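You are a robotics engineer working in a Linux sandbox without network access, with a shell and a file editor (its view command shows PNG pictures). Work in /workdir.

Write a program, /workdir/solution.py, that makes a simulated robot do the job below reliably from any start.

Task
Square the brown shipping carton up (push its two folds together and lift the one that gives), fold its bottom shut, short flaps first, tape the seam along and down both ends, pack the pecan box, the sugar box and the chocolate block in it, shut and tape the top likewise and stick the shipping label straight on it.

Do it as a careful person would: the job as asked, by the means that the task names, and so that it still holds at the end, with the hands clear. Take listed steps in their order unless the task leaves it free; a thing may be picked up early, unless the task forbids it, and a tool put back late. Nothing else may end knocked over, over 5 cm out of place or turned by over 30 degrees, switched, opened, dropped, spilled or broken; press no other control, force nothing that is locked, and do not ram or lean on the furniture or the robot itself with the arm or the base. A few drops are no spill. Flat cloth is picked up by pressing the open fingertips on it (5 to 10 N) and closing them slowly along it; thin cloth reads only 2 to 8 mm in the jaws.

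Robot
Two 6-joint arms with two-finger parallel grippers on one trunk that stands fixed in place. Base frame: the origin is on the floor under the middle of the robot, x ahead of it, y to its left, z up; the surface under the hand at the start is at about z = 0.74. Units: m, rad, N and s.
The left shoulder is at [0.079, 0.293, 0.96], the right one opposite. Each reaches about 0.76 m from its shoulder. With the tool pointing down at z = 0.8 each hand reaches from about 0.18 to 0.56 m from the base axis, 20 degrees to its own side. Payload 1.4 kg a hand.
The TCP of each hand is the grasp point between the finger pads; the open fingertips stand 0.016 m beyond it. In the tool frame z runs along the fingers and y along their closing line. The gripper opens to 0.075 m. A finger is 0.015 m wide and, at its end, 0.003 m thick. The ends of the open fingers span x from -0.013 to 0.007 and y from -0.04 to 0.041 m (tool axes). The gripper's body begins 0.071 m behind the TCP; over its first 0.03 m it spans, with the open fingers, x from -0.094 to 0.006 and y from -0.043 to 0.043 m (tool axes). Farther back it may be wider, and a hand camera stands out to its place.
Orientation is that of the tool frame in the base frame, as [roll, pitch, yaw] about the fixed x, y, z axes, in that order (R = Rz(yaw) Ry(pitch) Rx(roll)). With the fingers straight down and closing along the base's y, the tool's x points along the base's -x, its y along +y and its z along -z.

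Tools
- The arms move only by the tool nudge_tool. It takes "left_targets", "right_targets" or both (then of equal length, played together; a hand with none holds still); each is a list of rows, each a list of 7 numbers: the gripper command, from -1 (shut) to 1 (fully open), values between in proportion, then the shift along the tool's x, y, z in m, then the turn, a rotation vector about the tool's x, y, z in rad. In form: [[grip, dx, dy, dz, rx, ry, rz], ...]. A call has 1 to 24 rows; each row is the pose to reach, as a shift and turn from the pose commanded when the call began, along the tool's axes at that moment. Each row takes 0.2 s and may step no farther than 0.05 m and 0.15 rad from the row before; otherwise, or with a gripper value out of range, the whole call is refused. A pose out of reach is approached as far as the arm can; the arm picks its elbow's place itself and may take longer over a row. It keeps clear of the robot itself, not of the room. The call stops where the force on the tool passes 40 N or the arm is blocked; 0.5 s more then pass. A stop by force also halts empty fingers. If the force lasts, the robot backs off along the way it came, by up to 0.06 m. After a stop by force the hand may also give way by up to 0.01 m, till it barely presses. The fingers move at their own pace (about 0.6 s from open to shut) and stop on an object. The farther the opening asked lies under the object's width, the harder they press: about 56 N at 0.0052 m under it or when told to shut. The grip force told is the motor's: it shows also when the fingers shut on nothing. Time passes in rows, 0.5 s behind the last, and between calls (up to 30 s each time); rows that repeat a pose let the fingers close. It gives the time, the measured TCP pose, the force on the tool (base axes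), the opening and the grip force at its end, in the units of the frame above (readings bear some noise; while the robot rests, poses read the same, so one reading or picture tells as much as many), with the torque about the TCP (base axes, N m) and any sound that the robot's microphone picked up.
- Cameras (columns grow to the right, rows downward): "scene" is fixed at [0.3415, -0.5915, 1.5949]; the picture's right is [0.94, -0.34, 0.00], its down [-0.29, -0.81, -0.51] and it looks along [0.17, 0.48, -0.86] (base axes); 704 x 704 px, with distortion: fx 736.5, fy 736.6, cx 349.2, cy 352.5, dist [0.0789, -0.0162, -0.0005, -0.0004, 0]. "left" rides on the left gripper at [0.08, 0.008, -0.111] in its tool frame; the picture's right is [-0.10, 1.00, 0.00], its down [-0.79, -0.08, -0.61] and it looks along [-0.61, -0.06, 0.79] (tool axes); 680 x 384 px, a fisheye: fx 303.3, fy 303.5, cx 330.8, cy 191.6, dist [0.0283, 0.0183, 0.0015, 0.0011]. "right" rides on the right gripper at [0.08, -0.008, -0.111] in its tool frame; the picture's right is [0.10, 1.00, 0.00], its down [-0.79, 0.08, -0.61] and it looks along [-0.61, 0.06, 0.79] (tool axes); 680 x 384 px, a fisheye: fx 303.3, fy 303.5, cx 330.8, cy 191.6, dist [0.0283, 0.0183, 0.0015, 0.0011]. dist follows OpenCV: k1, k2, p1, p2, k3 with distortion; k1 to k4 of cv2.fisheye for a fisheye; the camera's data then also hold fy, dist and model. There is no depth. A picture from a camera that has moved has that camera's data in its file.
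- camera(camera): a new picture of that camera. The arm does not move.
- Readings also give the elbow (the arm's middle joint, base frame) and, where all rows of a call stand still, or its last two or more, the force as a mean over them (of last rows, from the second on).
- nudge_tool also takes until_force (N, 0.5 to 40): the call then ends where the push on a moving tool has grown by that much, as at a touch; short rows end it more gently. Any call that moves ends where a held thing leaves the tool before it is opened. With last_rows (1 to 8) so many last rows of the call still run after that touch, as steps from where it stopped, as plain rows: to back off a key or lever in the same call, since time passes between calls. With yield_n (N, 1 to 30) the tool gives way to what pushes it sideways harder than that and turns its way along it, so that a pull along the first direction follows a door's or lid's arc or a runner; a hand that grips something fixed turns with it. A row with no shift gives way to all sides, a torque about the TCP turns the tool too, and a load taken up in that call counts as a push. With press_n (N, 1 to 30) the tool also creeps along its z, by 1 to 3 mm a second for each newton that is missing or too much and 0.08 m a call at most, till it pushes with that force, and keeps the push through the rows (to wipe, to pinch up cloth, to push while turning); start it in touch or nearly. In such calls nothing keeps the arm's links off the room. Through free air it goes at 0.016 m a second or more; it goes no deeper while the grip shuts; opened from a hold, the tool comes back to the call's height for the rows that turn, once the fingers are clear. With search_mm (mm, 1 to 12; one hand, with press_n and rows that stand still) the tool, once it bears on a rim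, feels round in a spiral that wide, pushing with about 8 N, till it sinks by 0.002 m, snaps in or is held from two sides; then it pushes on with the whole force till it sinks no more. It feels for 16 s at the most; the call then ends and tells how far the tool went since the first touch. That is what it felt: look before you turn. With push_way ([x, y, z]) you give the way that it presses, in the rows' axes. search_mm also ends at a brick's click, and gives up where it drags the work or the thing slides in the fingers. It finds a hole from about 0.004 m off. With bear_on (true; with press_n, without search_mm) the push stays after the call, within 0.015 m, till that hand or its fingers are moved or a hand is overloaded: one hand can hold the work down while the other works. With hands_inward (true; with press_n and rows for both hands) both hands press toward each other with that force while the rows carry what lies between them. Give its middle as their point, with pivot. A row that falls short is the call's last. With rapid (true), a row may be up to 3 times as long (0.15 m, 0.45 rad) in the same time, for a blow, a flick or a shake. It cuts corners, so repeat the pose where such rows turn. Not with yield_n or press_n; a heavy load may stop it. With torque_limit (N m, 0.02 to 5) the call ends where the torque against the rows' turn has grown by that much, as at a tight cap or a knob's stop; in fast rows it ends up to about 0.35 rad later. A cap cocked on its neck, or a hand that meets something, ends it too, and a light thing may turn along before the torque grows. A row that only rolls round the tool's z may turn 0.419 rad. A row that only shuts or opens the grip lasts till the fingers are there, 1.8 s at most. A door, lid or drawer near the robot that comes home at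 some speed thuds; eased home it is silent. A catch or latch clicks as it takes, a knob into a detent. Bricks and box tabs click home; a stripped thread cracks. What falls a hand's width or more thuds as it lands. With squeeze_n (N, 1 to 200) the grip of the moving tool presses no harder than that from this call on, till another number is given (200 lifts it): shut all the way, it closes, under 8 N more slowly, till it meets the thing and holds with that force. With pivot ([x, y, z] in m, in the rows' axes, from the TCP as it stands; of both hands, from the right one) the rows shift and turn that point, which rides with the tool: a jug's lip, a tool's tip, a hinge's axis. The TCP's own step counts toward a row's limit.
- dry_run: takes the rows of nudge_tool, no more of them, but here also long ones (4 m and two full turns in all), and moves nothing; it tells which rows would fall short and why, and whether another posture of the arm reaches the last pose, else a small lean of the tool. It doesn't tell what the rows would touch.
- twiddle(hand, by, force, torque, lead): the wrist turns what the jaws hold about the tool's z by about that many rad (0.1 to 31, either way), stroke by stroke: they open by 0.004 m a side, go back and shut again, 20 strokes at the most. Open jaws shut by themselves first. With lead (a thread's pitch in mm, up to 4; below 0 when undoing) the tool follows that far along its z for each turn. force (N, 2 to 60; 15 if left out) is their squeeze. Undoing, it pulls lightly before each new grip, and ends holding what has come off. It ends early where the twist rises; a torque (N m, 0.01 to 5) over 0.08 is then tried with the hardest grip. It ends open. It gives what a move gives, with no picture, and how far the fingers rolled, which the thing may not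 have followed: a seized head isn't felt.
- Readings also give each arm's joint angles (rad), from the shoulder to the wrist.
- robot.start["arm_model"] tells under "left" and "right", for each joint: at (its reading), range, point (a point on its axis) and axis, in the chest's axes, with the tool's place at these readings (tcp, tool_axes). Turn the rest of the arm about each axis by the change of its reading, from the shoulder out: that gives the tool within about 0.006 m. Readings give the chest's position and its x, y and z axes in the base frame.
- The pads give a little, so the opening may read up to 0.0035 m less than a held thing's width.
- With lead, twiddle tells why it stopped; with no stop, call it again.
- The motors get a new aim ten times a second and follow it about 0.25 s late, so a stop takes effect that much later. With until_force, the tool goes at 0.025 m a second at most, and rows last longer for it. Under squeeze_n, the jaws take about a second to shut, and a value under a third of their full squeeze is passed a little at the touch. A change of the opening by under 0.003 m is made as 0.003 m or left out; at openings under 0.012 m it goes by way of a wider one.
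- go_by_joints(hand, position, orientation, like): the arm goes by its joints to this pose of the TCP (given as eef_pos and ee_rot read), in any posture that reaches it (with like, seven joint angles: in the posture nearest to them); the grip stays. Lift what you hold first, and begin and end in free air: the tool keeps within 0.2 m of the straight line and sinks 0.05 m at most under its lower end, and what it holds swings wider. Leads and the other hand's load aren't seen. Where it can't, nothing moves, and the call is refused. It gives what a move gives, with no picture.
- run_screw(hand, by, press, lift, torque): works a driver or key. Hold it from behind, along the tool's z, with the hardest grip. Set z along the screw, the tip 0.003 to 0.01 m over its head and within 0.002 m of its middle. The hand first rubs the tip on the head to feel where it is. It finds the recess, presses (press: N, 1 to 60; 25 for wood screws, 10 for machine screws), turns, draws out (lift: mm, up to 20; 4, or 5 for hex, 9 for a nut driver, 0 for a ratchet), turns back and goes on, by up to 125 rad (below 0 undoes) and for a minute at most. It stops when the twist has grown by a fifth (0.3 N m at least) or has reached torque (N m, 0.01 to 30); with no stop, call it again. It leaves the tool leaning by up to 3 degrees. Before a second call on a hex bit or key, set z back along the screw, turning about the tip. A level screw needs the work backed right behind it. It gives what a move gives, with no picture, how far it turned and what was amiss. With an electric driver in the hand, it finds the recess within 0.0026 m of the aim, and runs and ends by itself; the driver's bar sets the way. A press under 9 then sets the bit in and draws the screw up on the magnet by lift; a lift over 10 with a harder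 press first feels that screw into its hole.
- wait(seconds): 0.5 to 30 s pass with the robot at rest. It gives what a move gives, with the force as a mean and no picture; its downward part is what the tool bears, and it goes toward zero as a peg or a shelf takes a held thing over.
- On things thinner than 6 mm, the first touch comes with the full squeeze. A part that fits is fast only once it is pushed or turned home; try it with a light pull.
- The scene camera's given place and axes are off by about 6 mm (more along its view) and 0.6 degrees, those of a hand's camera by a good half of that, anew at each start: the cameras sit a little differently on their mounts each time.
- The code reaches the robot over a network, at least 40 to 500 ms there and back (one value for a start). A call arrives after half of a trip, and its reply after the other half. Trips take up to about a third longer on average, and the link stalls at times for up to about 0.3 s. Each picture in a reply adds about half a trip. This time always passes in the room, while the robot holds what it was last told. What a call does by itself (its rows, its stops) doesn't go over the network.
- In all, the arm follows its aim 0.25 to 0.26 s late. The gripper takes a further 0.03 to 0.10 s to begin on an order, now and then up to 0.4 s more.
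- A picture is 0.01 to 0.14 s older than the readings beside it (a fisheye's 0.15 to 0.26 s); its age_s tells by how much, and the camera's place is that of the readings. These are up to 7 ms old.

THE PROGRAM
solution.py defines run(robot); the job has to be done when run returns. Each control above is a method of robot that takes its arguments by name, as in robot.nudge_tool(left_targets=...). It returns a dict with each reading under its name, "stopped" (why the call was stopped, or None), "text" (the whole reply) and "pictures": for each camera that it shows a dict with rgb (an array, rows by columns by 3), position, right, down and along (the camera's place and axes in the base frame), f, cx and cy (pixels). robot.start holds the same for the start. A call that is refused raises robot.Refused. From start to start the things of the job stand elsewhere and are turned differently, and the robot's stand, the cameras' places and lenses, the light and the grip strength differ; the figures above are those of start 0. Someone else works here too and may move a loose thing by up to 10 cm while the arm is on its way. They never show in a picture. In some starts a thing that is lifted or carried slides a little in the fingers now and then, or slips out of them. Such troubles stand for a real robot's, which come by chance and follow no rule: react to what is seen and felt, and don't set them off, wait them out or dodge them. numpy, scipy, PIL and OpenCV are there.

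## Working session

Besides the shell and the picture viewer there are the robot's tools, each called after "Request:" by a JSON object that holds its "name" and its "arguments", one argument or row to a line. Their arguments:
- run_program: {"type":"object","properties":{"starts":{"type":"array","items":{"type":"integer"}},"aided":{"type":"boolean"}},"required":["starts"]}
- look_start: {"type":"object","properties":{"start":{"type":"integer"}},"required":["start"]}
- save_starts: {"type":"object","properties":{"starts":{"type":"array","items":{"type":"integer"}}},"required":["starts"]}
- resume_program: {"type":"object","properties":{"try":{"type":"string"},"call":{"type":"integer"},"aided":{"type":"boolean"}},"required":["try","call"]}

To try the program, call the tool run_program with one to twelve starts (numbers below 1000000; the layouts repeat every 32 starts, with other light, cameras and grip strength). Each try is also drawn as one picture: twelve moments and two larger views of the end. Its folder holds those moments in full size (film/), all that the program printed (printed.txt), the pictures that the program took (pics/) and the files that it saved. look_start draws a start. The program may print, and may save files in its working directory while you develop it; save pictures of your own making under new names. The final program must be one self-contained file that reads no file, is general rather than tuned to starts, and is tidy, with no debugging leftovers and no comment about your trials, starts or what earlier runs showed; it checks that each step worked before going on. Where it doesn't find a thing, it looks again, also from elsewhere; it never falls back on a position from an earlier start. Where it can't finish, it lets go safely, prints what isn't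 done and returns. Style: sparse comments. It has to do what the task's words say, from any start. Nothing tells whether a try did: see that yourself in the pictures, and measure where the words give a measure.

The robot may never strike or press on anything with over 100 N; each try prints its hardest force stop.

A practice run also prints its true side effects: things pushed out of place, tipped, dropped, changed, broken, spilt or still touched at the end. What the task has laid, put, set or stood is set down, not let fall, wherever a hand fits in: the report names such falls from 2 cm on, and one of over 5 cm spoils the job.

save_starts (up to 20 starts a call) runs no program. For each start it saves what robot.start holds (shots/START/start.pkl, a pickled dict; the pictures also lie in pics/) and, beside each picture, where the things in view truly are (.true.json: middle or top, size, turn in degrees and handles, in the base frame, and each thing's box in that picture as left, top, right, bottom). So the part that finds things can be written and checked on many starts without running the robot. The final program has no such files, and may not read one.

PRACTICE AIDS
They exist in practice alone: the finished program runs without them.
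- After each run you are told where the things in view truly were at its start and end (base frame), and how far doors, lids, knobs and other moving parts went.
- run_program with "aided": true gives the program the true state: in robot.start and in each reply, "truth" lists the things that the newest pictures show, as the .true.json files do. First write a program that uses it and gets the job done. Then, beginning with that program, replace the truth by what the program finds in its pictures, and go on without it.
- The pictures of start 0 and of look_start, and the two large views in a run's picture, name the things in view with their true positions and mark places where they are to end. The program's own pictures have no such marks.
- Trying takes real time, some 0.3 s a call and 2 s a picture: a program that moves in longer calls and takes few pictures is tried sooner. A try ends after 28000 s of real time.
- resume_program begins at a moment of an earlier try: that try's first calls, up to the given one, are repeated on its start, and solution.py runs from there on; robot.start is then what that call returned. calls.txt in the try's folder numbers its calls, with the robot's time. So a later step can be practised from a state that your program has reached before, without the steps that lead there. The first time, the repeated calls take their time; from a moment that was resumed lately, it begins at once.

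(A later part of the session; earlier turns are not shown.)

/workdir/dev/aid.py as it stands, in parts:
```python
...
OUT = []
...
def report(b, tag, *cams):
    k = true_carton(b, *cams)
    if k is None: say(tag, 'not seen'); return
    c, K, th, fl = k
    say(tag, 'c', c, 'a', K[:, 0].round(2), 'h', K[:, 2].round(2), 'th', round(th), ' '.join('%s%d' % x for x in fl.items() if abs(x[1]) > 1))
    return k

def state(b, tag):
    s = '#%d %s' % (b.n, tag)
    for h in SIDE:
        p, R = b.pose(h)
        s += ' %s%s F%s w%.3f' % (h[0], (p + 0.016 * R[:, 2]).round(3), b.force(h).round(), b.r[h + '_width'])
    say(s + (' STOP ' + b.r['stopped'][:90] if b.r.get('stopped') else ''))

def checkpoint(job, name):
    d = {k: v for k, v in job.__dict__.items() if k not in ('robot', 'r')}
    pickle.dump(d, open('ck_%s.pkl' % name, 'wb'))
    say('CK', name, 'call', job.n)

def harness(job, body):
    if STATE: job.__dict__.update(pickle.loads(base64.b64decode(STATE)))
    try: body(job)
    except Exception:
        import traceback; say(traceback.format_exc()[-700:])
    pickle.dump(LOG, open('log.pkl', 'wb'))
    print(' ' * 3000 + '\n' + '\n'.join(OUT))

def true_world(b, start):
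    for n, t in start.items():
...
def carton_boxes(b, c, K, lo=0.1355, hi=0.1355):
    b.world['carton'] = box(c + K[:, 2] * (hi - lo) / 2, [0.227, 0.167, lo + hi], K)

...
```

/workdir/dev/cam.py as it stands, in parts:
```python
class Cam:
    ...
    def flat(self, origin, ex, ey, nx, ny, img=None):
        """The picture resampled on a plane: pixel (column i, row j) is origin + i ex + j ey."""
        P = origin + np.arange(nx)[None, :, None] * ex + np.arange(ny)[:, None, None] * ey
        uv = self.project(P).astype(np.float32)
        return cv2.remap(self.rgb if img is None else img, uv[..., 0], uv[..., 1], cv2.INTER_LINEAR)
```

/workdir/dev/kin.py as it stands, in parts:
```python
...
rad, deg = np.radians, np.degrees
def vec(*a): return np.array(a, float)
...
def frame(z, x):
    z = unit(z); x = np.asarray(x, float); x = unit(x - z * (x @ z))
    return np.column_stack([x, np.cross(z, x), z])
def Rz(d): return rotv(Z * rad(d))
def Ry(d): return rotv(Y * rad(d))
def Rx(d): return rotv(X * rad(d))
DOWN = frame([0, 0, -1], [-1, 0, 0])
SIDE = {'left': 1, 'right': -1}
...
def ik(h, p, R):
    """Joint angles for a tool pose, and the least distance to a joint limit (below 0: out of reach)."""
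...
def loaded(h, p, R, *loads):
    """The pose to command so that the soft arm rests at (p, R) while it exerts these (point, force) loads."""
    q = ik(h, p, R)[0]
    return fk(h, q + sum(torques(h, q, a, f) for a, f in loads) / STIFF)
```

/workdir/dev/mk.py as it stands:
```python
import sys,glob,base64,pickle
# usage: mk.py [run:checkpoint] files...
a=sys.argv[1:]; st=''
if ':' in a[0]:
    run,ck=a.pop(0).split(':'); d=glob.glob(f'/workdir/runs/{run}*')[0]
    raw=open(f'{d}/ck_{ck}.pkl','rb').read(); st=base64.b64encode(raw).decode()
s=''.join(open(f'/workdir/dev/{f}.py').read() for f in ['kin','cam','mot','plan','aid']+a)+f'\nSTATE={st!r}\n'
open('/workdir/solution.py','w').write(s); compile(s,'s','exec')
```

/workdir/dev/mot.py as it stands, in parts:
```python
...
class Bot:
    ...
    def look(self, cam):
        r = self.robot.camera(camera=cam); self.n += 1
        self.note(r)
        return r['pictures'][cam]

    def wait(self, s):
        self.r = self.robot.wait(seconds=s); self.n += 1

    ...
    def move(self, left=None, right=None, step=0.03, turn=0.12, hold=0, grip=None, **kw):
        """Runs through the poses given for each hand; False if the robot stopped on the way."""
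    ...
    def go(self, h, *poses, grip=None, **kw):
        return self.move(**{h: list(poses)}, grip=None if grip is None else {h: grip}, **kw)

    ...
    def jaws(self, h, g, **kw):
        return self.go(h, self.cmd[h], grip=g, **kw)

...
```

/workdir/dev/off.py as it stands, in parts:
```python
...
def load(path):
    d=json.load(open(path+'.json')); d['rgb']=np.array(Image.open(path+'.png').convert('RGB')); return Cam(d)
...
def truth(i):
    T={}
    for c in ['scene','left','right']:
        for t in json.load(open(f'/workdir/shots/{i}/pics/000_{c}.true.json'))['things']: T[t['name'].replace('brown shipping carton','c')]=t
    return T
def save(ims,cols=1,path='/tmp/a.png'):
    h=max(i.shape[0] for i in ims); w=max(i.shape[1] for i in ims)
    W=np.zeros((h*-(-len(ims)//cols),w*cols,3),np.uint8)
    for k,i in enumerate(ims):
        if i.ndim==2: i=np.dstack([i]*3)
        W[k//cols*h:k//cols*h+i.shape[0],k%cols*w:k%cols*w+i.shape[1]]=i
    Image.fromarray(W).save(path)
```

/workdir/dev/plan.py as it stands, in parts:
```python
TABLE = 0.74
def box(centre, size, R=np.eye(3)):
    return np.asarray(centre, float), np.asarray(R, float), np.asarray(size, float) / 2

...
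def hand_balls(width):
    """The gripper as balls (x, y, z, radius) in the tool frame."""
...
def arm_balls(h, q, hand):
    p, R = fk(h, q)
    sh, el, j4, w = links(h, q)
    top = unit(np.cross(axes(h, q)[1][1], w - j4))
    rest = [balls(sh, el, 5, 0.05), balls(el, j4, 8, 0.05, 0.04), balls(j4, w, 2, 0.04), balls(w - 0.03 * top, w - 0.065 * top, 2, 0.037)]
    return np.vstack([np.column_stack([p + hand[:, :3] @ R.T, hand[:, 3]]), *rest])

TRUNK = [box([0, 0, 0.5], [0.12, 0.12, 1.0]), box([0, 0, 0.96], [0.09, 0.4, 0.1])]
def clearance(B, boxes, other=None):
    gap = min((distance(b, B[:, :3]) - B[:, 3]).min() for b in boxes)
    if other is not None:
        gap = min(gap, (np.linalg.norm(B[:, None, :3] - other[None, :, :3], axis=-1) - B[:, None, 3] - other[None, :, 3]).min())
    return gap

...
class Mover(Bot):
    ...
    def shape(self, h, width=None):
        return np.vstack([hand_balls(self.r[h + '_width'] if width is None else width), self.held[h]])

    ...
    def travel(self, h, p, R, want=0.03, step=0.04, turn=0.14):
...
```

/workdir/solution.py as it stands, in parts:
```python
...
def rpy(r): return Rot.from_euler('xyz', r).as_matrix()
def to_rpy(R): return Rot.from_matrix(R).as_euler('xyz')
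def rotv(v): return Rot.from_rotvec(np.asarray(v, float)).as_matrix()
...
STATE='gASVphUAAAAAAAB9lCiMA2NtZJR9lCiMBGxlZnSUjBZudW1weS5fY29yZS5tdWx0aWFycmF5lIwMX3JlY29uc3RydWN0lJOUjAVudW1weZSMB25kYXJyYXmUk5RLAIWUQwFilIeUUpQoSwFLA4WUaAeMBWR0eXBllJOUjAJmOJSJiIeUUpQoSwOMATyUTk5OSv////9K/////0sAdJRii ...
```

```bash
cd /workdir; cat dev/off.py; cat > /tmp/s1.py <<'E'
exec(''.join(open(f'/workdir/dev/{f}.py').read() for f in ['kin','cam','mot','plan']))
ROL=vec(0.1415,-0.051,0)
def gunpose(u,beta,roller):
    b=rad(beta); xg=-u*np.cos(b)-Z*np.sin(b); yg=-u*np.sin(b)+Z*np.cos(b)
    G=np.column_stack([xg,yg,np.cross(xg,yg)]); return roller-G@ROL,G
def tool(g,G,al,flip,hx=-0.07):
    z=-G[:,2]*np.cos(rad(al))+G[:,0]*np.sin(rad(al))
    return g+G@vec(hx,-0.017,0),frame(z,G[:,0]*flip)
hand=hand_balls(0.022)
for flip in (1,-1):
 for cx in (0.38,0.45):
  print('flip',flip,'cx',cx)
  for az in (-120,-90,-60,0,45,60,75,90,105,120,135,150,165,180):
    u=Rz(az)@X; c=vec(cx,0,0); row=[]
    for al in (-15,0,15,30,45):
        way=[(-0.124,0.88,88),(-0.124,0.94,85),(0,0.947,55),(0.124,0.94,45),(0.124,0.87,40)]
        m=9;cl=9
        for s,z,be in way:
            p,R=tool(*gunpose(u,be,c+s*u+z*Z),al,flip)
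            q,mm=ik('right',p,R); m=min(m,mm)
            cl=min(cl,clearance(arm_balls('right',q,hand)[:len(hand)+0],TRUNK))
        row.append('%5.2f/%4.2f'%(m,cl))
    print(az,' '.join(row))
E
python3 /tmp/s1.py
```

```text
import json,glob,os
from PIL import Image
for f in ['kin','cam']: exec(open(f'/workdir/dev/{f}.py').read())
def rundir(run): return sorted(glob.glob('/workdir/runs/*'))[-1] if run=='last' else glob.glob(f'/workdir/runs/{run}*')[0]
def load(path):
    d=json.load(open(path+'.json')); d['rgb']=np.array(Image.open(path+'.png').convert('RGB')); return Cam(d)
def pic(run,name): return load(f'{rundir(run)}/pics/{name}')
def truth(i):
    T={}
    for c in ['scene','left','right']:
        for t in json.load(open(f'/workdir/shots/{i}/pics/000_{c}.true.json'))['things']: T[t['name'].replace('brown shipping carton','c')]=t
    return T
def save(ims,cols=1,path='/tmp/a.png'):
    h=max(i.shape[0] for i in ims); w=max(i.shape[1] for i in ims)
    W=np.zeros((h*-(-len(ims)//cols),w*cols,3),np.uint8)
    for k,i in enumerate(ims):
        if i.ndim==2: i=np.dstack([i]*3)
        W[k//cols*h:k//cols*h+i.shape[0],k%cols*w:k%cols*w+i.shape[1]]=i
    Image.fromarray(W).save(path)
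flip 1 cx 0.38
-120 -5.10/0.19 -5.90/0.18 -6.23/0.18 -6.07/0.18 -5.74/0.17
-90 -6.13/0.16 -6.67/0.15 -6.87/0.15 -6.69/0.16 -6.17/0.18
-60 -5.74/0.12 -6.22/0.11 -6.35/0.11 -6.12/0.12 -5.55/0.14
0 -8.62/0.12 -9.85/0.13 -10.71/0.13 -11.18/0.14 -11.30/0.15
45 -5.43/0.11 -9.00/0.11 -10.17/0.11 -11.12/0.12 -11.86/0.15
60 -2.77/0.12 -7.82/0.13 -8.92/0.12 -10.02/0.13 -10.98/0.14
75 -1.11/0.14 -2.04/0.16 -6.77/0.15 -8.37/0.12 -9.60/0.11
90  0.30/0.16 -0.70/0.17 -3.57/0.14 -6.20/0.10 -7.78/0.08
105  0.35/0.09  0.38/0.10 -1.08/0.12 -3.68/0.09 -5.62/0.06
120  0.39/0.04  0.55/0.05  0.37/0.06 -1.28/0.07 -3.32/0.04
135  0.27/0.01  0.68/0.02  0.53/0.04  0.43/0.03 -1.09/0.03
150  0.19/0.01  0.59/0.02  0.71/0.02  0.55/0.02 -0.49/0.02
165  0.16/0.01  0.29/0.01  0.50/0.01 -0.14/0.02 -1.33/0.03
180 -0.04/0.02  0.09/0.02  0.04/0.02 -1.27/0.02 -2.27/0.03
flip 1 cx 0.45
-120 -7.09/0.24 -7.83/0.23 -8.10/0.23 -7.86/0.24 -7.40/0.23
-90 -7.93/0.18 -8.45/0.17 -8.58/0.17 -8.30/0.18 -7.66/0.21
-60 -7.22/0.15 -7.69/0.14 -7.77/0.14 -7.46/0.15 -6.78/0.17
0 -10.65/0.17 -12.02/0.17 -12.94/0.17 -13.48/0.18 -13.65/0.19
45 -5.66/0.17 -10.51/0.18 -11.68/0.18 -12.73/0.18 -13.60/0.19
60 -3.38/0.17 -4.19/0.20 -9.88/0.19 -11.24/0.18 -12.39/0.17
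75 -1.74/0.20 -2.77/0.22 -6.65/0.20 -9.10/0.17 -10.62/0.15
90 -0.17/0.23 -1.20/0.22 -3.41/0.21 -6.39/0.15 -8.39/0.13
105  0.39/0.16  0.46/0.17 -1.15/0.18 -3.56/0.15 -5.84/0.11
120  0.39/0.11  0.69/0.11  0.50/0.12 -1.11/0.13 -3.23/0.09
135  0.31/0.07  0.68/0.07  0.68/0.08  0.54/0.09 -0.86/0.09
150  0.21/0.06  0.59/0.05  0.74/0.06 -0.31/0.08 -1.65/0.07
165  0.17/0.05  0.32/0.05 -0.00/0.05 -1.40/0.06 -2.64/0.06
180  0.03/0.07  0.14/0.06 -1.51/0.06 -2.71/0.06 -3.72/0.06
flip -1 cx 0.38
-120 -4.56/0.19 -5.34/0.19 -5.71/0.19 -5.72/0.19 -5.62/0.19
-90 -5.27/0.19 -6.07/0.16 -6.56/0.15 -6.71/0.15 -6.55/0.16
-60 -4.68/0.14 -5.54/0.13 -6.10/0.11 -6.33/0.11 -6.19/0.12
0 -6.35/0.11 -7.73/0.11 -8.93/0.10 -9.92/0.11 -10.63/0.12
45 -3.28/0.09 -6.52/0.09 -7.70/0.11 -8.90/0.11 -10.05/0.13
60 -1.80/0.10 -5.40/0.09 -6.41/0.11 -7.64/0.13 -8.89/0.15
75 -0.66/0.13 -1.05/0.12 -4.41/0.13 -5.96/0.16 -7.34/0.16
90 -0.83/0.17 -1.05/0.16 -1.39/0.14 -3.87/0.12 -5.45/0.12
105 -0.99/0.12 -1.05/0.10 -1.08/0.09 -1.49/0.08 -3.35/0.08
120 -1.07/0.07 -1.05/0.06 -1.00/0.04 -0.99/0.04 -1.18/0.05
135 -1.02/0.04 -1.05/0.02 -0.89/0.01 -0.91/0.02 -0.97/0.03
150 -0.91/0.03 -1.05/0.02 -0.77/0.00 -0.67/0.01 -1.06/0.00
165 -0.74/0.03 -1.05/0.01 -0.60/0.01 -0.48/0.01 -0.74/0.00
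180 -0.98/0.04 -1.05/0.03 -0.30/0.02 -0.26/0.02 -1.03/0.02
flip -1 cx 0.45
-120 -6.50/0.25 -7.29/0.24 -7.66/0.23 -7.64/0.24 -7.45/0.25
-90 -6.99/0.20 -7.85/0.18 -8.35/0.17 -8.46/0.17 -8.23/0.18
-60 -6.08/0.17 -7.00/0.15 -7.58/0.14 -7.78/0.14 -7.59/0.15
0 -8.19/0.17 -9.71/0.16 -10.97/0.16 -12.04/0.16 -12.84/0.17
45 -3.45/0.16 -7.88/0.15 -9.05/0.16 -10.31/0.18 -11.56/0.19
60 -1.55/0.17 -2.07/0.16 -7.28/0.17 -8.69/0.19 -10.08/0.21
75 -0.67/0.20 -1.05/0.19 -4.25/0.19 -6.56/0.20 -8.16/0.20
90 -0.89/0.24 -1.05/0.23 -1.16/0.21 -3.96/0.18 -5.91/0.17
105 -1.02/0.19 -1.05/0.17 -1.08/0.16 -1.28/0.15 -3.44/0.13
120 -1.06/0.13 -1.05/0.13 -0.98/0.11 -0.98/0.11 -1.05/0.11
135 -1.01/0.09 -1.05/0.09 -0.88/0.07 -0.74/0.07 -1.06/0.08
150 -0.89/0.07 -1.05/0.08 -0.75/0.06 -0.53/0.05 -0.79/0.06
165 -0.75/0.07 -1.05/0.08 -0.57/0.07 -0.34/0.06 -1.13/0.06
180 -1.03/0.10 -1.05/0.09 -0.57/0.08 -1.61/0.07 -2.48/0.06
```

```bash
cd /workdir; python3 - <<'E'
from PIL import Image
import glob
a=Image.open('shots/0/pics/000_scene.png') if glob.glob('shots/0/pics/000_scene.png') else None
print(glob.glob('shots/0/pics/*'))
ims=[]
for s in (0,5,9,14):
    import json
    f=glob.glob(f'shots/{s}/pics/*scene.png')[0]
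    d=json.load(open(f.replace('.png','.true.json')))
    d=d if isinstance(d,list) else d.get('things',d)
    g=[t for t in d if 'gun' in t['name']]
    if s==0: print(g)
    b=g[0]['box']; cx,cy=(b[0]+b[2])//2,(b[1]+b[3])//2
    ims.append(Image.open(f).crop((cx-170,cy-100,cx+170,cy+100)).resize((680,400),Image.LANCZOS))
W=Image.new('RGB',(1360,800))
for i,m in enumerate(ims): W.paste(m,((i%2)*680,(i//2)*400))
W.save('/tmp/a.png')
E
```

```text
['shots/0/pics/000_scene.png', 'shots/0/pics/000_left.json', 'shots/0/pics/000_left.png', 'shots/0/pics/000_scene.json', 'shots/0/pics/000_scene.true.json', 'shots/0/pics/000_right.true.json', 'shots/0/pics/000_right.png', 'shots/0/pics/000_left.true.json', 'shots/0/pics/000_right.json']
[]Traceback (most recent call last):
  File "<stdin>", line 13, in <module>
IndexError: list index out of range
```

```bash
cd /workdir; cat > /tmp/s2.py <<'E'
exec(open('/workdir/dev/off.py').read())
ims=[]
for s in range(32):
    T=truth(s); g=[t for n,t in T.items() if 'gun' in n]
    if g and len(ims)<4:
        print(s,g)
        c=load(f'/workdir/shots/{s}/pics/000_scene'); g=g[0]; G=Rz(g['yaw'])
        ims.append(c.flat(vec(*g['centre'][:2],0.775)+G@vec(-0.18,0.1,0),G@X*0.00055,-G@Y*0.00055,680,360))
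save(ims,2)
E
python3 /tmp/s2.py
```

```text
2 [{'name': 'red tape gun', 'centre': [0.555, -0.271, 0.769], 'size': [0.307, 0.125, 0.058], 'yaw': 12.0, 'tilt': 0, 'foot_top_z': [0.74, 0.798], 'handles': [[0.467, -0.307, 0.769]], 'box': [337, 165, 406, 326]}]
4 [{'name': 'red tape gun', 'centre': [0.489, -0.366, 0.769], 'size': [0.307, 0.125, 0.058], 'yaw': 10.0, 'tilt': 0, 'foot_top_z': [0.74, 0.798], 'handles': [[0.4, -0.399, 0.769]], 'box': [59, 109, 173, 286]}]
12 [{'name': 'red tape gun', 'centre': [0.615, -0.309, 0.769], 'size': [0.307, 0.125, 0.058], 'yaw': 7.0, 'tilt': 0, 'foot_top_z': [0.74, 0.798], 'handles': [[0.524, -0.337, 0.769]], 'box': [344, 205, 407, 324]}]
14 [{'name': 'red tape gun', 'centre': [0.498, -0.215, 0.769], 'size': [0.307, 0.125, 0.058], 'yaw': 15.0, 'tilt': 0, 'foot_top_z': [0.74, 0.798], 'handles': [[0.412, -0.255, 0.769]], 'box': [100, 100, 206, 234]}]
```

View /tmp/a.png

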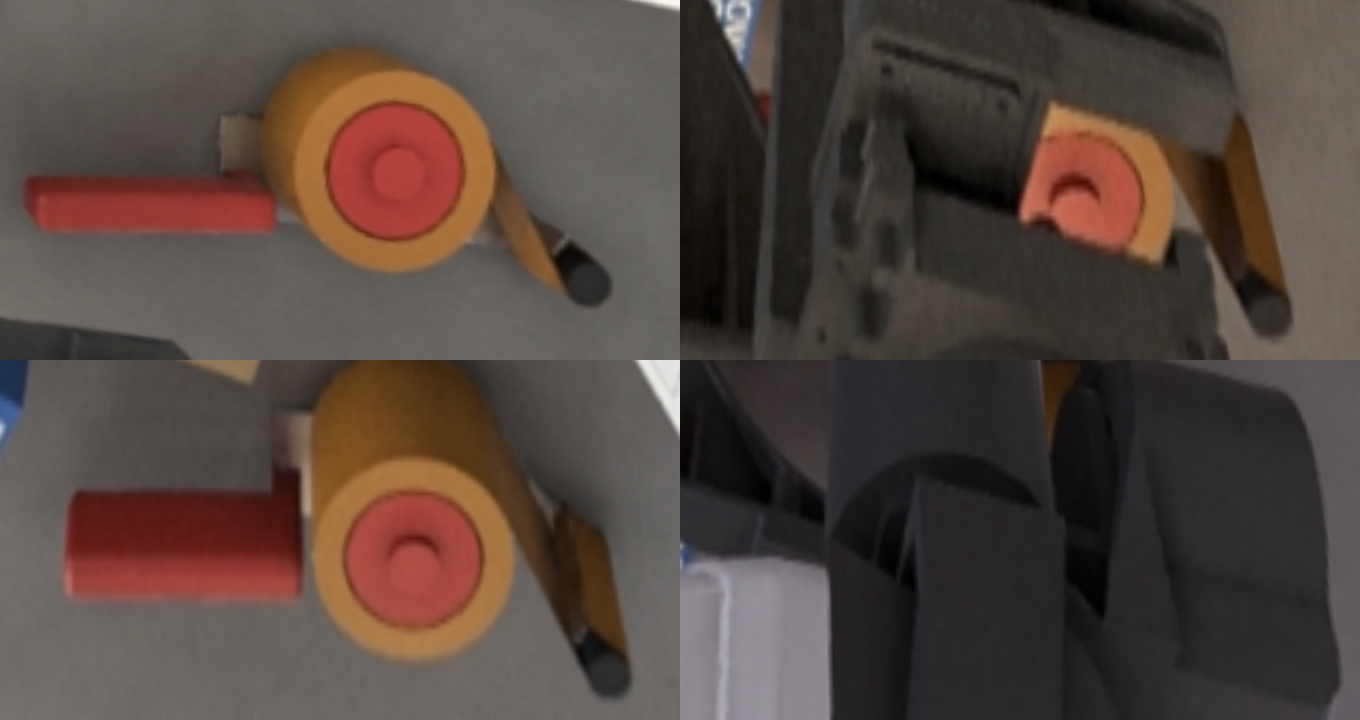

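```bash
cd /workdir; cat > dev/e12.py <<'E'
def tip_pose(h,p,R,F=(0,0,0)):
    return loaded(h,p-0.016*R[:,2],R,(p,np.asarray(F,float)))
def body(b):
    c,K,th,_=report(b,'start'); carton_boxes(b,c,K)
    u=K[:,0]; yaw=deg(np.arctan2(-u[1],-u[0])); w=Rz(yaw)@Y
    def S(h,phi,off=0,F=0,r=0.045):
        s=1 if h=='right' else -1; f=rad(phi)
        d=np.cos(f)*Z-s*np.sin(f)*u; n=s*np.cos(f)*u+np.sin(f)*Z
        tip=c+s*0.11*u+0.052*Z+r*d+(0.008+off)*n+SIDE[h]*0.025*w
        R=Rz(yaw)@Ry(-15 if s>0 else -22)@Rx(-SIDE[h]*15)@DOWN
        return tip_pose(h,tip,R,-n*F)
    for h,a in (('left',71),('right',32)): b.jaws(h,-1); b.travel(h,*S(h,a,0.04))
    b.move(left=[S('left',71),S('left',90,0,3)],right=[S('right',32),S('right',60,0,3),S('right',90,0,3)],step=0.015); report(b,'90')
    for hold in (0,30,90):
        b.move(**{h:[S(h,a,0,F,0.04) for a,F in ((90,3),(110,4),(135,5))] for h in SIDE},step=0.015); state(b,'135'); report(b,'135')
        for i in range(hold//30): b.wait(30)
        b.move(**{h:[S(h,a,o) for a,o in ((110,0),(90,0),(75,0.03))] for h in SIDE},step=0.015); report(b,'held%d'%hold)
    b.wait(20); c,K,th,_=report(b,'later')
    u=K[:,0]; yaw=deg(np.arctan2(-u[1],-u[0])); w=Rz(yaw)@Y
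    def P(h,phi,off=0,F=0,r=0.06):
        s=SIDE[h]; f=rad(phi)
        d=np.cos(f)*Z-s*np.sin(f)*w; n=s*np.cos(f)*w+np.sin(f)*Z
        tip=c+s*0.08*w+0.0555*Z+r*d+(0.005+off)*n
        R=Rz(yaw)@Ry(-15)@Rx(-s*np.interp(phi,[0,90],[45,30]))@DOWN
        return tip_pose(h,tip,R,-n*F)
    def both(*ways,**kw): return b.move(**{h:[P(h,*w) for w in ways] for h in SIDE},**kw)
    b.move(**{h:(b.cmd[h][0]+0.075*Z-0.05*X+0.05*SIDE[h]*Y,b.cmd[h][1]) for h in SIDE})
    carton_boxes(b,c,K)
    for h in SIDE: b.travel(h,*P(h,0,0.04))
    checkpoint(b,'ready')
    both((0,),(10,0,2),(15,0,4),step=0.015); state(b,'4'); k=report(b,'4')
    for F in (8,12,16,20):
        both((15,0,F),step=0.015); state(b,F); k=report(b,F)
        if k[3].get('bb',0)>25: break
    checkpoint(b,'long')
def run(robot): harness(Mover(robot),body)
E
python3 dev/mk.py 022:turned e12
```

```text
(no output)
```

Request:
{"name": "resume_program", "arguments": {
  "try": "022_start27",
  "call": 95,
  "aided": true
}}

```text
start 27: the program ran to its end; ended at 144 s after 2 calls; force stops 0; side effects: none; picture: runs/023_start27/film.png
truly, at the start (base frame, m): brown shipping carton middle [0.425, 0.1, 0.742], turned -90.0 degrees; pecan box middle [0.436, 0.316, 0.762], turned 87.0 degrees; brown shipping carton inside top [0.375, 0.1, 0.823], turned -90.0 degrees; sugar box middle [0.275, -0.273, 0.762], turned 75.0 degrees; chocolate block middle [0.29, 0.36, 0.753], turned -92.0 degrees; shipping label middle [0.518, 0.31, 0.815], turned -90.0 degrees; brown shipping carton back bottom flap middle [0.329, -0.06, 0.751], turned to 0.0 degrees (shut 90.0, open 0.0); brown shipping carton right bottom flap middle [0.333, -0.09, 0.745], turned to -0.0 degrees (shut 90.0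, open 0.0); brown shipping carton left bottom flap middle [0.333, 0.13, 0.748], turned to 0.0 degrees (shut 90.0, open 0.0); brown shipping carton back wall middle [0.425, -0.06, 0.751], turned to 178.0 degrees (shut 90.0, open 0.0); brown shipping carton front bottom flap middle [0.329, 0.1, 0.742], turned to 0.0 degrees (shut 90.0, open 0.0); brown shipping carton left wall middle [0.425, 0.13, 0.748], turned to 2.0 degrees (shut 90.0, open 0.0); label feeder middle [0.544, 0.31, 0.777], turned -90.0 degrees; brown shipping carton right wall middle [0.425, -0.09, 0.745], turned to 2.0 degrees (shut 90.0, open 0.0); brown shipping carton left top flap middle [0.517, 0.13, 0.748], turned to 0.0 degrees (shut 90.0, open 0.0); brown shipping carton back top flap middle [0.521, -0.06, 0.751], turned to 0.0 degrees (shut 90.0, open 0.0)
truly, at the end (base frame, m): brown shipping carton middle [0.394, -0.088, 0.876], turned -14.0 degrees; pecan box middle [0.436, 0.316, 0.762], turned 87.0 degrees; brown shipping carton inside top [0.413, -0.008, 0.926], turned -14.0 degrees; sugar box middle [0.275, -0.273, 0.762], turned 75.0 degrees; chocolate block middle [0.29, 0.36, 0.753], turned -92.0 degrees; shipping label middle [0.518, 0.31, 0.815], turned -90.0 degrees; brown shipping carton back bottom flap middle [0.436, 0.069, 0.973], turned to 1.5 degrees (shut 90.0, open 0.0); brown shipping carton right bottom flap middle [0.487, -0.025, 0.942], turned to 70.8 degrees (shut 90.0, open 0.0); brown shipping carton left bottom flap middle [0.328, 0.013, 0.963], turned to 32.1 degrees (shut 90.0, open 0.0); brown shipping carton front bottom flap middle [0.394, -0.088, 0.973], turned to -1.2 degrees (shut 90.0, open 0.0); brown shipping carton back wall middle [0.437, 0.07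, 0.876], turned to 91.5 degrees (shut 90.0, open 0.0); brown shipping carton right wall middle [0.524, -0.035, 0.876], turned to 88.5 degrees (shut 90.0, open 0.0); brown shipping carton left wall middle [0.307, 0.018, 0.876], turned to 88.5 degrees (shut 90.0, open 0.0); brown shipping carton right top flap middle [0.524, -0.035, 0.784], turned to -0.0 degrees (shut 90.0, open 0.0); brown shipping carton left top flap middle [0.307, 0.018, 0.784], turned to -0.0 degrees (shut 90.0, open 0.0); red tape gun middle [0.489, -0.316, 0.769], turned 10.0 degrees
truly, parts that move: brown shipping carton back bottom flap turns from 90 (shut) to 0 (open) degrees: 0 at the start, -1.4 to 3.7 on the way, 1.5 at the end; brown shipping carton right bottom flap turns from 90 (shut) to 0 (open) degrees: -0 at the start, -0 to 71.1 on the way, 70.8 at the end; brown shipping carton left bottom flap turns from 90 (shut) to 0 (open) degrees: 0 at the start, 0 to 38.5 on the way, 32.1 at the end; brown shipping carton back wall turns from 90 (shut) to 0 (open) degrees: 178 at the start, 89.2 to 178 on the way, 91.5 at the end; brown shipping carton front bottom flap turns from 90 (shut) to 0 (open) degrees: 0 at the start, -1.4 to 0 on the way, -1.2 at the end; brown shipping carton left wall turns from 90 (shut) to 0 (open) degrees: 2 at the start, 2 to 90.8 on the way, 88.5 at the end; brown shipping carton right wall turns from 90 (shut) to 0 (open) degrees: 2 at the start, 2 to 90.8 on the way, 88.5 at the end; brown shipping carton left top flap turns from 90 (shut) to 0 (open) degrees: 0 at the start, 0 to 0 on the way, -0 at the end
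                                                                                                                                                                                                                                                                                                                                                                                                                                                                                                                                                                                                                                                                                                                                                                                                                                                                                                                                                                                                                                                                                                                                                                                                                                                                                                                                                                                                                                                                                                                                                                                                                                                                                                                                                                                                                                                                                       
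start c [ 0.415 -0.009  0.876] a [-0.97  0.24  0.  ] h [-0. -0. -1.] th 88 bb2 lb32 rb71
Traceback (most recent call last):
  File "solution.py", line 386, in harness
    try: body(job)
         ~~~~^^^^^
  File "solution.py", line 415, in body
    for h,a in (('left',71),('right',32)): b.jaws(h,-1); b.travel(h,*S(h,a,0.04))
                                                         ~~~~~~~~^^^^^^^^^^^^^^^^
  File "solution.py", line 323, in travel
    if margin < 0: raise RuntimeError('the %s hand cannot reach %s' % (h, p.round(2)))
                   ^^^^^^^^^^^^^^^^^^^^^^^^^^^^^^^^^^^^^^^^^^^^^^^^^^^^^^^^^^^^^^^^^^^
RuntimeError: the left hand cannot reach [0.49 0.   1.  ]
```

```bash
cd /workdir; cat > dev/fake.py <<'E'
# kinematic dry run of solution.py: fake.py [cx cy cz yaw_of_a updown]
import sys,os,io,contextlib
os.makedirs('/tmp/fake',exist_ok=True); os.chdir('/tmp/fake')
G={}; exec(compile(open('/workdir/solution.py').read(),'/workdir/solution.py','exec'),G); globals().update({k:v for k,v in G.items() if not k.startswith('__')})
st=pickle.loads(base64.b64decode(STATE)) if STATE else {'cmd':{h:(vec(0.33,0.16*SIDE[h],0.956),DOWN) for h in SIDE},'grip':{h:1 for h in SIDE}}
class Fake:
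    class Refused(Exception): pass
    def __init__(s):
        s.p=dict(st['cmd']); s.g=dict(st['grip']); s.t=0; s.start=s.read()
    def read(s):
        r={'time':s.t,'stopped':None,'text':'','pictures':{}}
        for h in SIDE:
            r.update({h+'_eef_pos':s.p[h][0],h+'_ee_rot':to_rpy(s.p[h][1]),h+'_contact_force':np.zeros(3),h+'_torque':np.zeros(3),h+'_width':(s.g[h]+1)*0.0375,h+'_gripper_force':0,h+'_joint angles':ik(h,*s.p[h])[0]})
        return r
    def nudge_tool(s,left_targets=None,right_targets=None,**kw):
        for h,rows in (('left',left_targets),('right',right_targets)):
            if rows is None: continue
            A=np.array([[0]*7]+rows); assert len(rows)<=24
            assert np.linalg.norm(np.diff(A[:,1:4],axis=0),axis=1).max()<=0.05
            p,R=s.p[h]; s.p[h]=(p+R@A[-1,1:4],R@rotv(A[-1,4:])); s.g[h]=A[-1,0]; n=len(rows)
        s.t+=0.2*n+0.7
        return s.read()
    def wait(s,seconds): s.t+=seconds; return s.read()
    def go_by_joints(s,hand,position,orientation): s.p[hand]=(vec(*position),rpy(orientation)); return s.read()
    def camera(s,camera): return {'pictures':{camera:None}}
if len(sys.argv)>1:
    a=list(map(float,sys.argv[1:])); A=Rz(a[3])@X; H=Z*a[4]
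    k=(vec(*a[:3]),np.column_stack([A,np.cross(H,A),H]),90,{})
else: k=st.get('last_k')
G['true_carton']=lambda b,*c:k
G['report']=lambda b,tag,*c:k
G['state']=lambda *a:None
f=io.StringIO()
with contextlib.redirect_stdout(f): G['run'](Fake())
print(f.getvalue().split(' '*3000)[0])
E
python3 - <<'E'
s=open('/workdir/dev/aid.py').read()
s=s.replace("    c, K, th, fl = k\n","    c, K, th, fl = b.last_k = k\n")
s=s.replace("print(' ' * 3000 + '\\n' + '\\n'.join(OUT))","print(' ' * 3000 + '\\n' + '\\n'.join(OUT[-40:]))")
open('/workdir/dev/aid.py','w').write(s)
s=open('/workdir/dev/e12.py').read()
s=s.replace("R=Rz(yaw)@Ry(-15 if s>0 else -22)","R=Rz(yaw)@Ry(-15 if s>0 else -30)")
open('/workdir/dev/e12.py','w').write(s)
E
python3 dev/mk.py 022:turned e12; python3 dev/fake.py 0.415 -0.009 0.876 166 -1
```

```text
CK ready call 114
CK long call 119
```

Request:
{"name": "resume_program", "arguments": {
  "try": "022_start27",
  "call": 95,
  "aided": true
}}

```text
start 27: the program ran to its end; ended at 327 s after 38 calls; force stops 0; side effects: kit carton back bottom is still touched; kit carton front bottom is still touched; picture: runs/024_start27/film.png
truly, at the start (base frame, m): brown shipping carton middle [0.425, 0.1, 0.742], turned -90.0 degrees; pecan box middle [0.436, 0.316, 0.762], turned 87.0 degrees; brown shipping carton inside top [0.375, 0.1, 0.823], turned -90.0 degrees; sugar box middle [0.275, -0.273, 0.762], turned 75.0 degrees; chocolate block middle [0.29, 0.36, 0.753], turned -92.0 degrees; shipping label middle [0.518, 0.31, 0.815], turned -90.0 degrees; brown shipping carton back bottom flap middle [0.329, -0.06, 0.751], turned to 0.0 degrees (shut 90.0, open 0.0); brown shipping carton right bottom flap middle [0.333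, -0.09, 0.745], turned to -0.0 degrees (shut 90.0, open 0.0); brown shipping carton left bottom flap middle [0.333, 0.13, 0.748], turned to 0.0 degrees (shut 90.0, open 0.0); brown shipping carton back wall middle [0.425, -0.06, 0.751], turned to 178.0 degrees (shut 90.0, open 0.0); brown shipping carton front bottom flap middle [0.329, 0.1, 0.742], turned to 0.0 degrees (shut 90.0, open 0.0); brown shipping carton left wall middle [0.425, 0.13, 0.748], turned to 2.0 degrees (shut 90.0, open 0.0); label feeder middle [0.544, 0.31, 0.777], turned -90.0 degrees; brown shipping carton right wall middle [0.425, -0.09, 0.745], turned to 2.0 degrees (shut 90.0, open 0.0); brown shipping carton left top flap middle [0.517, 0.13, 0.748], turned to 0.0 degrees (shut 90.0, open 0.0); brown shipping carton back top flap middle [0.521, -0.06, 0.751], turned to 0.0 degrees (shut 90.0, open 0.0)
truly, at the end (base frame, m): brown shipping carton middle [0.413, -0.099, 0.876], turned -12.0 degrees; pecan box middle [0.436, 0.316, 0.762], turned 87.0 degrees; brown shipping carton inside top [0.43, -0.02, 0.926], turned -12.0 degrees; sugar box middle [0.275, -0.273, 0.762], turned 75.0 degrees; chocolate block middle [0.29, 0.36, 0.753], turned -92.0 degrees; shipping label middle [0.518, 0.31, 0.815], turned -90.0 degrees; brown shipping carton front bottom flap middle [0.413, -0.098, 0.973], turned to 2.4 degrees (shut 90.0, open 0.0); brown shipping carton back bottom flap middle [0.45, 0.057, 0.973], turned to 4.4 degrees (shut 90.0, open 0.0); brown shipping carton back wall middle [0.45, 0.06, 0.876], turned to 91.2 degrees (shut 90.0, open 0.0); brown shipping carton left bottom flap middle [0.349, -0.003, 0.958], turned to 43.6 degrees (shut 90.0, open 0.0); brown shipping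 carton right bottom flap middle [0.503, -0.035, 0.941], turned to 71.0 degrees (shut 90.0, open 0.0); brown shipping carton left wall middle [0.322, 0.004, 0.876], turned to 88.8 degrees (shut 90.0, open 0.0); brown shipping carton right wall middle [0.541, -0.043, 0.876], turned to 88.8 degrees (shut 90.0, open 0.0); brown shipping carton front top flap middle [0.413, -0.099, 0.78], turned to 1.1 degrees (shut 90.0, open 0.0); brown shipping carton back top flap middle [0.45, 0.059, 0.78], turned to 0.8 degrees (shut 90.0, open 0.0); brown shipping carton left top flap middle [0.322, 0.004, 0.784], turned to -0.0 degrees (shut 90.0, open 0.0)
truly, parts that move: brown shipping carton back bottom flap turns from 90 (shut) to 0 (open) degrees: 0 at the start, -1.5 to 4.4 on the way, 4.4 at the end; brown shipping carton right bottom flap turns from 90 (shut) to 0 (open) degrees: -0 at the start, -0 to 71.1 on the way, 71 at the end; brown shipping carton left bottom flap turns from 90 (shut) to 0 (open) degrees: 0 at the start, 0 to 80.9 on the way, 43.6 at the end; brown shipping carton back wall turns from 90 (shut) to 0 (open) degrees: 178 at the start, 91.1 to 178 on the way, 91.2 at the end; brown shipping carton front bottom flap turns from 90 (shut) to 0 (open) degrees: 0 at the start, -1.3 to 2.5 on the way, 2.4 at the end; brown shipping carton left wall turns from 90 (shut) to 0 (open) degrees: 2 at the start, 2 to 88.9 on the way, 88.8 at the end; brown shipping carton right wall turns from 90 (shut) to 0 (open) degrees: 2 at the start, 2 to 88.9 on the way, 88.8 at the end; brown shipping carton left top flap turns from 90 (shut) to 0 (open) degrees: 0 at the start, 0 to 0 on the way, -0 at the end
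                                                                                                                                                                                                                                                                                                                                                                                                                                                  
start c [ 0.415 -0.009  0.876] a [-0.97  0.24  0.  ] h [-0. -0. -1.] th 88 bb2 lb32 rb71
90 c [ 0.416 -0.009  0.876] a [-0.97  0.23  0.  ] h [-0. -0. -1.] th 89 bb2 lb81 rb71
#103 135 l[0.503 0.004 0.944] F[-6.  3. 14.] w0.000 r[0.341 0.003 0.949] F[ 0. -1. 22.] w0.000
135 c [ 0.418 -0.006  0.876] a [-0.97  0.24  0.  ] h [-0. -0. -1.] th 88 bb2 fb2 ft-2 lb72 rb71
held0 c [ 0.423 -0.016  0.876] a [-0.98  0.21  0.  ] h [-0. -0. -1.] th 87 lb44 rb71
#107 135 l[0.503 0.002 0.945] F[-7.  4. 14.] w0.000 r[ 0.346 -0.001  0.952] F[ 2. -3. 23.] w0.000
135 c [ 0.424 -0.011  0.876] a [-0.98  0.21  0.  ] h [-0. -0. -1.] th 87 bt4 lb74 rb71
held30 c [ 0.426 -0.015  0.876] a [-0.98  0.2   0.  ] h [-0. -0. -1.] th 87 bb-2 lb44 rb71
#112 135 l[0.502 0.003 0.944] F[-7.  1. 15.] w0.000 r[ 0.344 -0.001  0.952] F[ 2. -3. 22.] w0.000
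135 c [ 0.427 -0.011  0.876] a [-0.98  0.21  0.  ] h [-0. -0. -1.] th 87 bt4 lb72 rb71
held90 c [ 0.431 -0.016  0.876] a [-0.98  0.21  0.  ] h [-0. -0. -1.] th 88 bb-2 lb44 rb71
later c [ 0.431 -0.016  0.876] a [-0.98  0.21  0.  ] h [-0. -0. -1.] th 88 bb-2 lb44 rb71
CK ready call 123
#124 4 l[0.447 0.06  0.987] F[1. 6. 2.] w0.000 r[ 0.415 -0.093  0.989] F[-0. -6.  1.] w0.000
4 c [ 0.432 -0.019  0.876] a [-0.98  0.21  0.  ] h [-0. -0. -1.] th 89 bb4 fb2 lb44 rb71
#126 8 l[0.446 0.059 0.987] F[4. 9. 3.] w0.000 r[ 0.414 -0.093  0.989] F[ -2. -10.   2.] w0.000
8 c [ 0.431 -0.02   0.876] a [-0.98  0.21  0.  ] h [-0. -0. -1.] th 89 bb4 fb2 lb44 rb71
#128 12 l[0.445 0.058 0.987] F[ 0. 14.  4.] w0.000 r[ 0.414 -0.092  0.989] F[  1. -13.   5.] w0.000
12 c [ 0.431 -0.02   0.876] a [-0.98  0.21  0.  ] h [-0. -0. -1.] th 89 bb4 fb2 lb44 rb71
#130 16 l[0.444 0.058 0.987] F[ 4. 17.  5.] w0.000 r[ 0.414 -0.091  0.989] F[ -2. -16.   4.] w0.000
16 c [ 0.431 -0.02   0.876] a [-0.98  0.21  0.  ] h [-0. -0. -1.] th 89 bb4 fb2 lb44 rb71
#132 20 l[0.444 0.057 0.987] F[ 3. 20.  5.] w0.000 r[ 0.413 -0.09   0.989] F[ -2. -20.   6.] w0.000
20 c [ 0.431 -0.02   0.876] a [-0.98  0.21  0.  ] h [-0. -0. -1.] th 89 bb4 fb2 lb44 rb71
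CK long call 133
```

```bash
cd /workdir; cat > dev/box.py <<'E'

import itertools
LENGTH, WIDTH, HEIGHT, FLAP, CARD = 0.22, 0.16, 0.111, 0.08, 0.0035
TIP = vec(0, 0, 0.016)
HEEL = vec(-0.013, 0, 0.016)

def touch(h, point, R, force=(0, 0, 0), at=TIP):
    """The command that brings the tool's point `at` to `point`, pushing with `force`."""
    return loaded(h, point - R @ at, R, (point, np.asarray(force, float)))

class Carton:
    """A squared carton. u runs along the seam to the left, v across it away from the robot."""
    def __init__(self, centre, yaw):
        self.c, self.yaw = np.array(centre, float), yaw
        self.R = Rz(yaw)
        self.v, self.u = self.R[:, 0], self.R[:, 1]
        self.top = self.c[2] + HEIGHT / 2
        self.angles = {'left': 0, 'right': 0, 'near': 0, 'far': 0}

    def at(self, v, u, z):
        return vec(self.c[0], self.c[1], self.top + z) + v * self.v + u * self.u

    def flap(self, name, angle):
        """Hinge middle, direction from the hinge to the free edge, and outward normal."""
        out, reach, z = {'left': (self.u, LENGTH / 2, -CARD), 'right': (-self.u, LENGTH / 2, -CARD),
                         'far': (self.v, WIDTH / 2, 0), 'near': (-self.v, WIDTH / 2, 0)}[name]
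        c, s = np.cos(rad(angle)), np.sin(rad(angle))
        return self.at(0, 0, z) + reach * out, c * Z - s * out, c * out + s * Z

    def plates(self):
        boxes = {}
        for name, angle in self.angles.items():
            hinge, d, n = self.flap(name, angle)
            wide = WIDTH if name in SIDE else LENGTH
            boxes['carton flap ' + name] = box(hinge + d * FLAP / 2, [FLAP, wide, CARD], frame(n, d))
            n = self.flap(name, 0)[2]
            boxes['carton wall ' + name] = box(vec(hinge[0], hinge[1], (hinge[2] + TABLE) / 2), [hinge[2] - TABLE, wide, CARD], frame(n, Z))
        return boxes

def seen(b, tag):
    c, K, th, fl = report(b, tag)
    a = K[:, 0] * np.sign(K[1, 0])
    return Carton(c, deg(np.arctan2(a[1], a[0])) - 90)

def model(b, k):
    b.world = {n: x for n, x in b.world.items() if not n.startswith('carton')}
    b.world.update(k.plates())

def gaps(b, h, poses, skip=(), width=0.0, tag=''):
    """Least clearance by obstacle, for checking a plan."""
    hand = b.shape(h, width); out = {}
    for pose in poses:
        q, m = ik(h, *pose); out['margin'] = min(out.get('margin', 9), m)
        B = arm_balls(h, q, hand)
        for n, x in b.world.items():
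            if not n.startswith(skip): out[n] = min(out.get(n, 9), clearance(B, [x]))
    print('  gaps', tag, h, {n.replace('carton ', ''): round(float(g), 3) for n, g in out.items() if g < 0.02 or n == 'margin'})
E
cat > dev/e13.py <<'E'
def heel_down(k,tilt):
    t=rad(tilt)
    return frame(-k.u*np.sin(t)-Z*np.cos(t),-k.u*np.cos(t)+Z*np.sin(t))
def body(b):
    k=seen(b,'start'); model(b,k)
    def L(phi,off=0,F=0):
        hinge,d,n=k.flap('left',phi)
        return touch('left',hinge+0.055*d+(0.002+off+0.012*np.cos(rad(phi))**2)*n-0.028*k.v,heel_down(k,np.interp(phi,[45,90],[42,30])),-F*n,HEEL)
    def Rr(phi,off=0,F=0):
        hinge,d,n=k.flap('right',phi)
        return touch('right',hinge+0.05*d+(0.004+off)*n+0.0*k.v,k.R@Ry(-10)@Rx(np.interp(phi,[45,100],[40,25]))@DOWN,-F*n)
    def slide(u,tilt,z,F): return touch('left',k.at(-0.028,u,z-0.002),heel_down(k,tilt),-F*Z,HEEL)
    sh=('carton flap left','carton flap right')
    gaps(b,'left',[L(a) for a in (0,45,90)]+[slide(-0.05,40,-0.003,0)],sh); gaps(b,'right',[Rr(a) for a in (0,45,100)],sh)
    for h,f in (('right',Rr),('left',L)): b.jaws(h,-1); b.travel(h,*f(0,0.035))
    W=((0,),(20,0,2),(45,0,4),(70,0,4))
    b.move(left=[L(*w) for w in W+((90,0,3),)],right=[Rr(*w) for w in W+((100,0,4),)],step=0.015); state(b,'90'); report(b,'90')
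    b.go('left',slide(0.0,35,0,3),slide(-0.05,40,0.004,2),step=0.015); state(b,'over'); report(b,'over')
    b.go('left',slide(-0.05,40,-0.003,5),step=0.015); state(b,'down'); report(b,'down')
    p,R=b.cmd['right']; b.go('right',(p-0.05*R[:,2]-0.02*k.u,R),(p-0.1*R[:,2]-0.06*k.u,R)); state(b,'alone'); k=seen(b,'alone'); b.look('left'); b.look('right')
    k.angles.update(left=90,right=90); model(b,k)
    checkpoint(b,'held')
    def pinch(phi,psi,sg,back=0,F=0):
        hinge,d,n=k.flap('far',phi)
        z=-d*np.cos(rad(psi))+k.u*np.sin(rad(psi)); y=sg*n
        p=hinge+0.055*d-0.09*k.u-back*z
        return touch('right',p,np.column_stack([np.cross(y,z),y,z]),-F*Z,np.zeros(3))
    for psi in (40,55,70):
        for sg in (1,-1): gaps(b,'right',[pinch(a,psi,sg) for a in (0,30,60,75)]+[pinch(0,psi,sg,0.06)],('carton flap far',),0.004,(psi,sg))
    psi,sg=55,1
    b.jaws('right',0.4); b.travel('right',*pinch(0,psi,sg,0.06)); b.go('right',pinch(0,psi,sg),step=0.015); b.jaws('right',-1); state(b,'pinch'); report(b,'pinch')
    for a in (15,30,50):
        b.go('right',pinch(a,psi,sg,0,3),step=0.01); state(b,a); report(b,a)
    checkpoint(b,'far')
def run(robot): harness(Mover(robot),body)
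E
python3 dev/mk.py 021:stood box e13; python3 dev/fake.py 0.443 0 0.876 90 -1
```

```text
  gaps  left {'margin': -0.167, 'wall left': 0.009, 'flap near': 0.004, 'wall near': 0.019}
  gaps  right {'margin': 0.532, 'flap near': 0.002, 'flap far': -0.007}
   limit left -0.167 [0.5322 0.4901 1.6348 0.6393 1.0061 2.2262]
   limit left -0.167 [0.5322 0.5156 1.6643 0.6219 1.0397 2.2262]
CK held call 79
  gaps (40, 1) right {'margin': -0.022, 'flap right': 0.0, 'wall right': 0.002, 'flap near': -0.004}
  gaps (40, -1) right {'margin': -0.222, 'flap right': -0.005, 'wall right': -0.003, 'flap near': -0.018, 'wall near': -0.004}
  gaps (55, 1) right {'margin': 0.155, 'flap right': -0.001, 'wall right': -0.001, 'flap near': 0.012}
  gaps (55, -1) right {'margin': -0.022, 'flap right': 0.001, 'wall right': 0.002, 'flap near': -0.013, 'wall near': 0.002}
  gaps (70, 1) right {'margin': 0.239, 'flap right': -0.006, 'wall right': -0.004, 'wall far': 0.015}
  gaps (70, -1) right {'margin': 0.146, 'flap right': 0.0, 'wall right': 0.002, 'flap near': -0.004, 'wall near': 0.014}
CK far call 86
```

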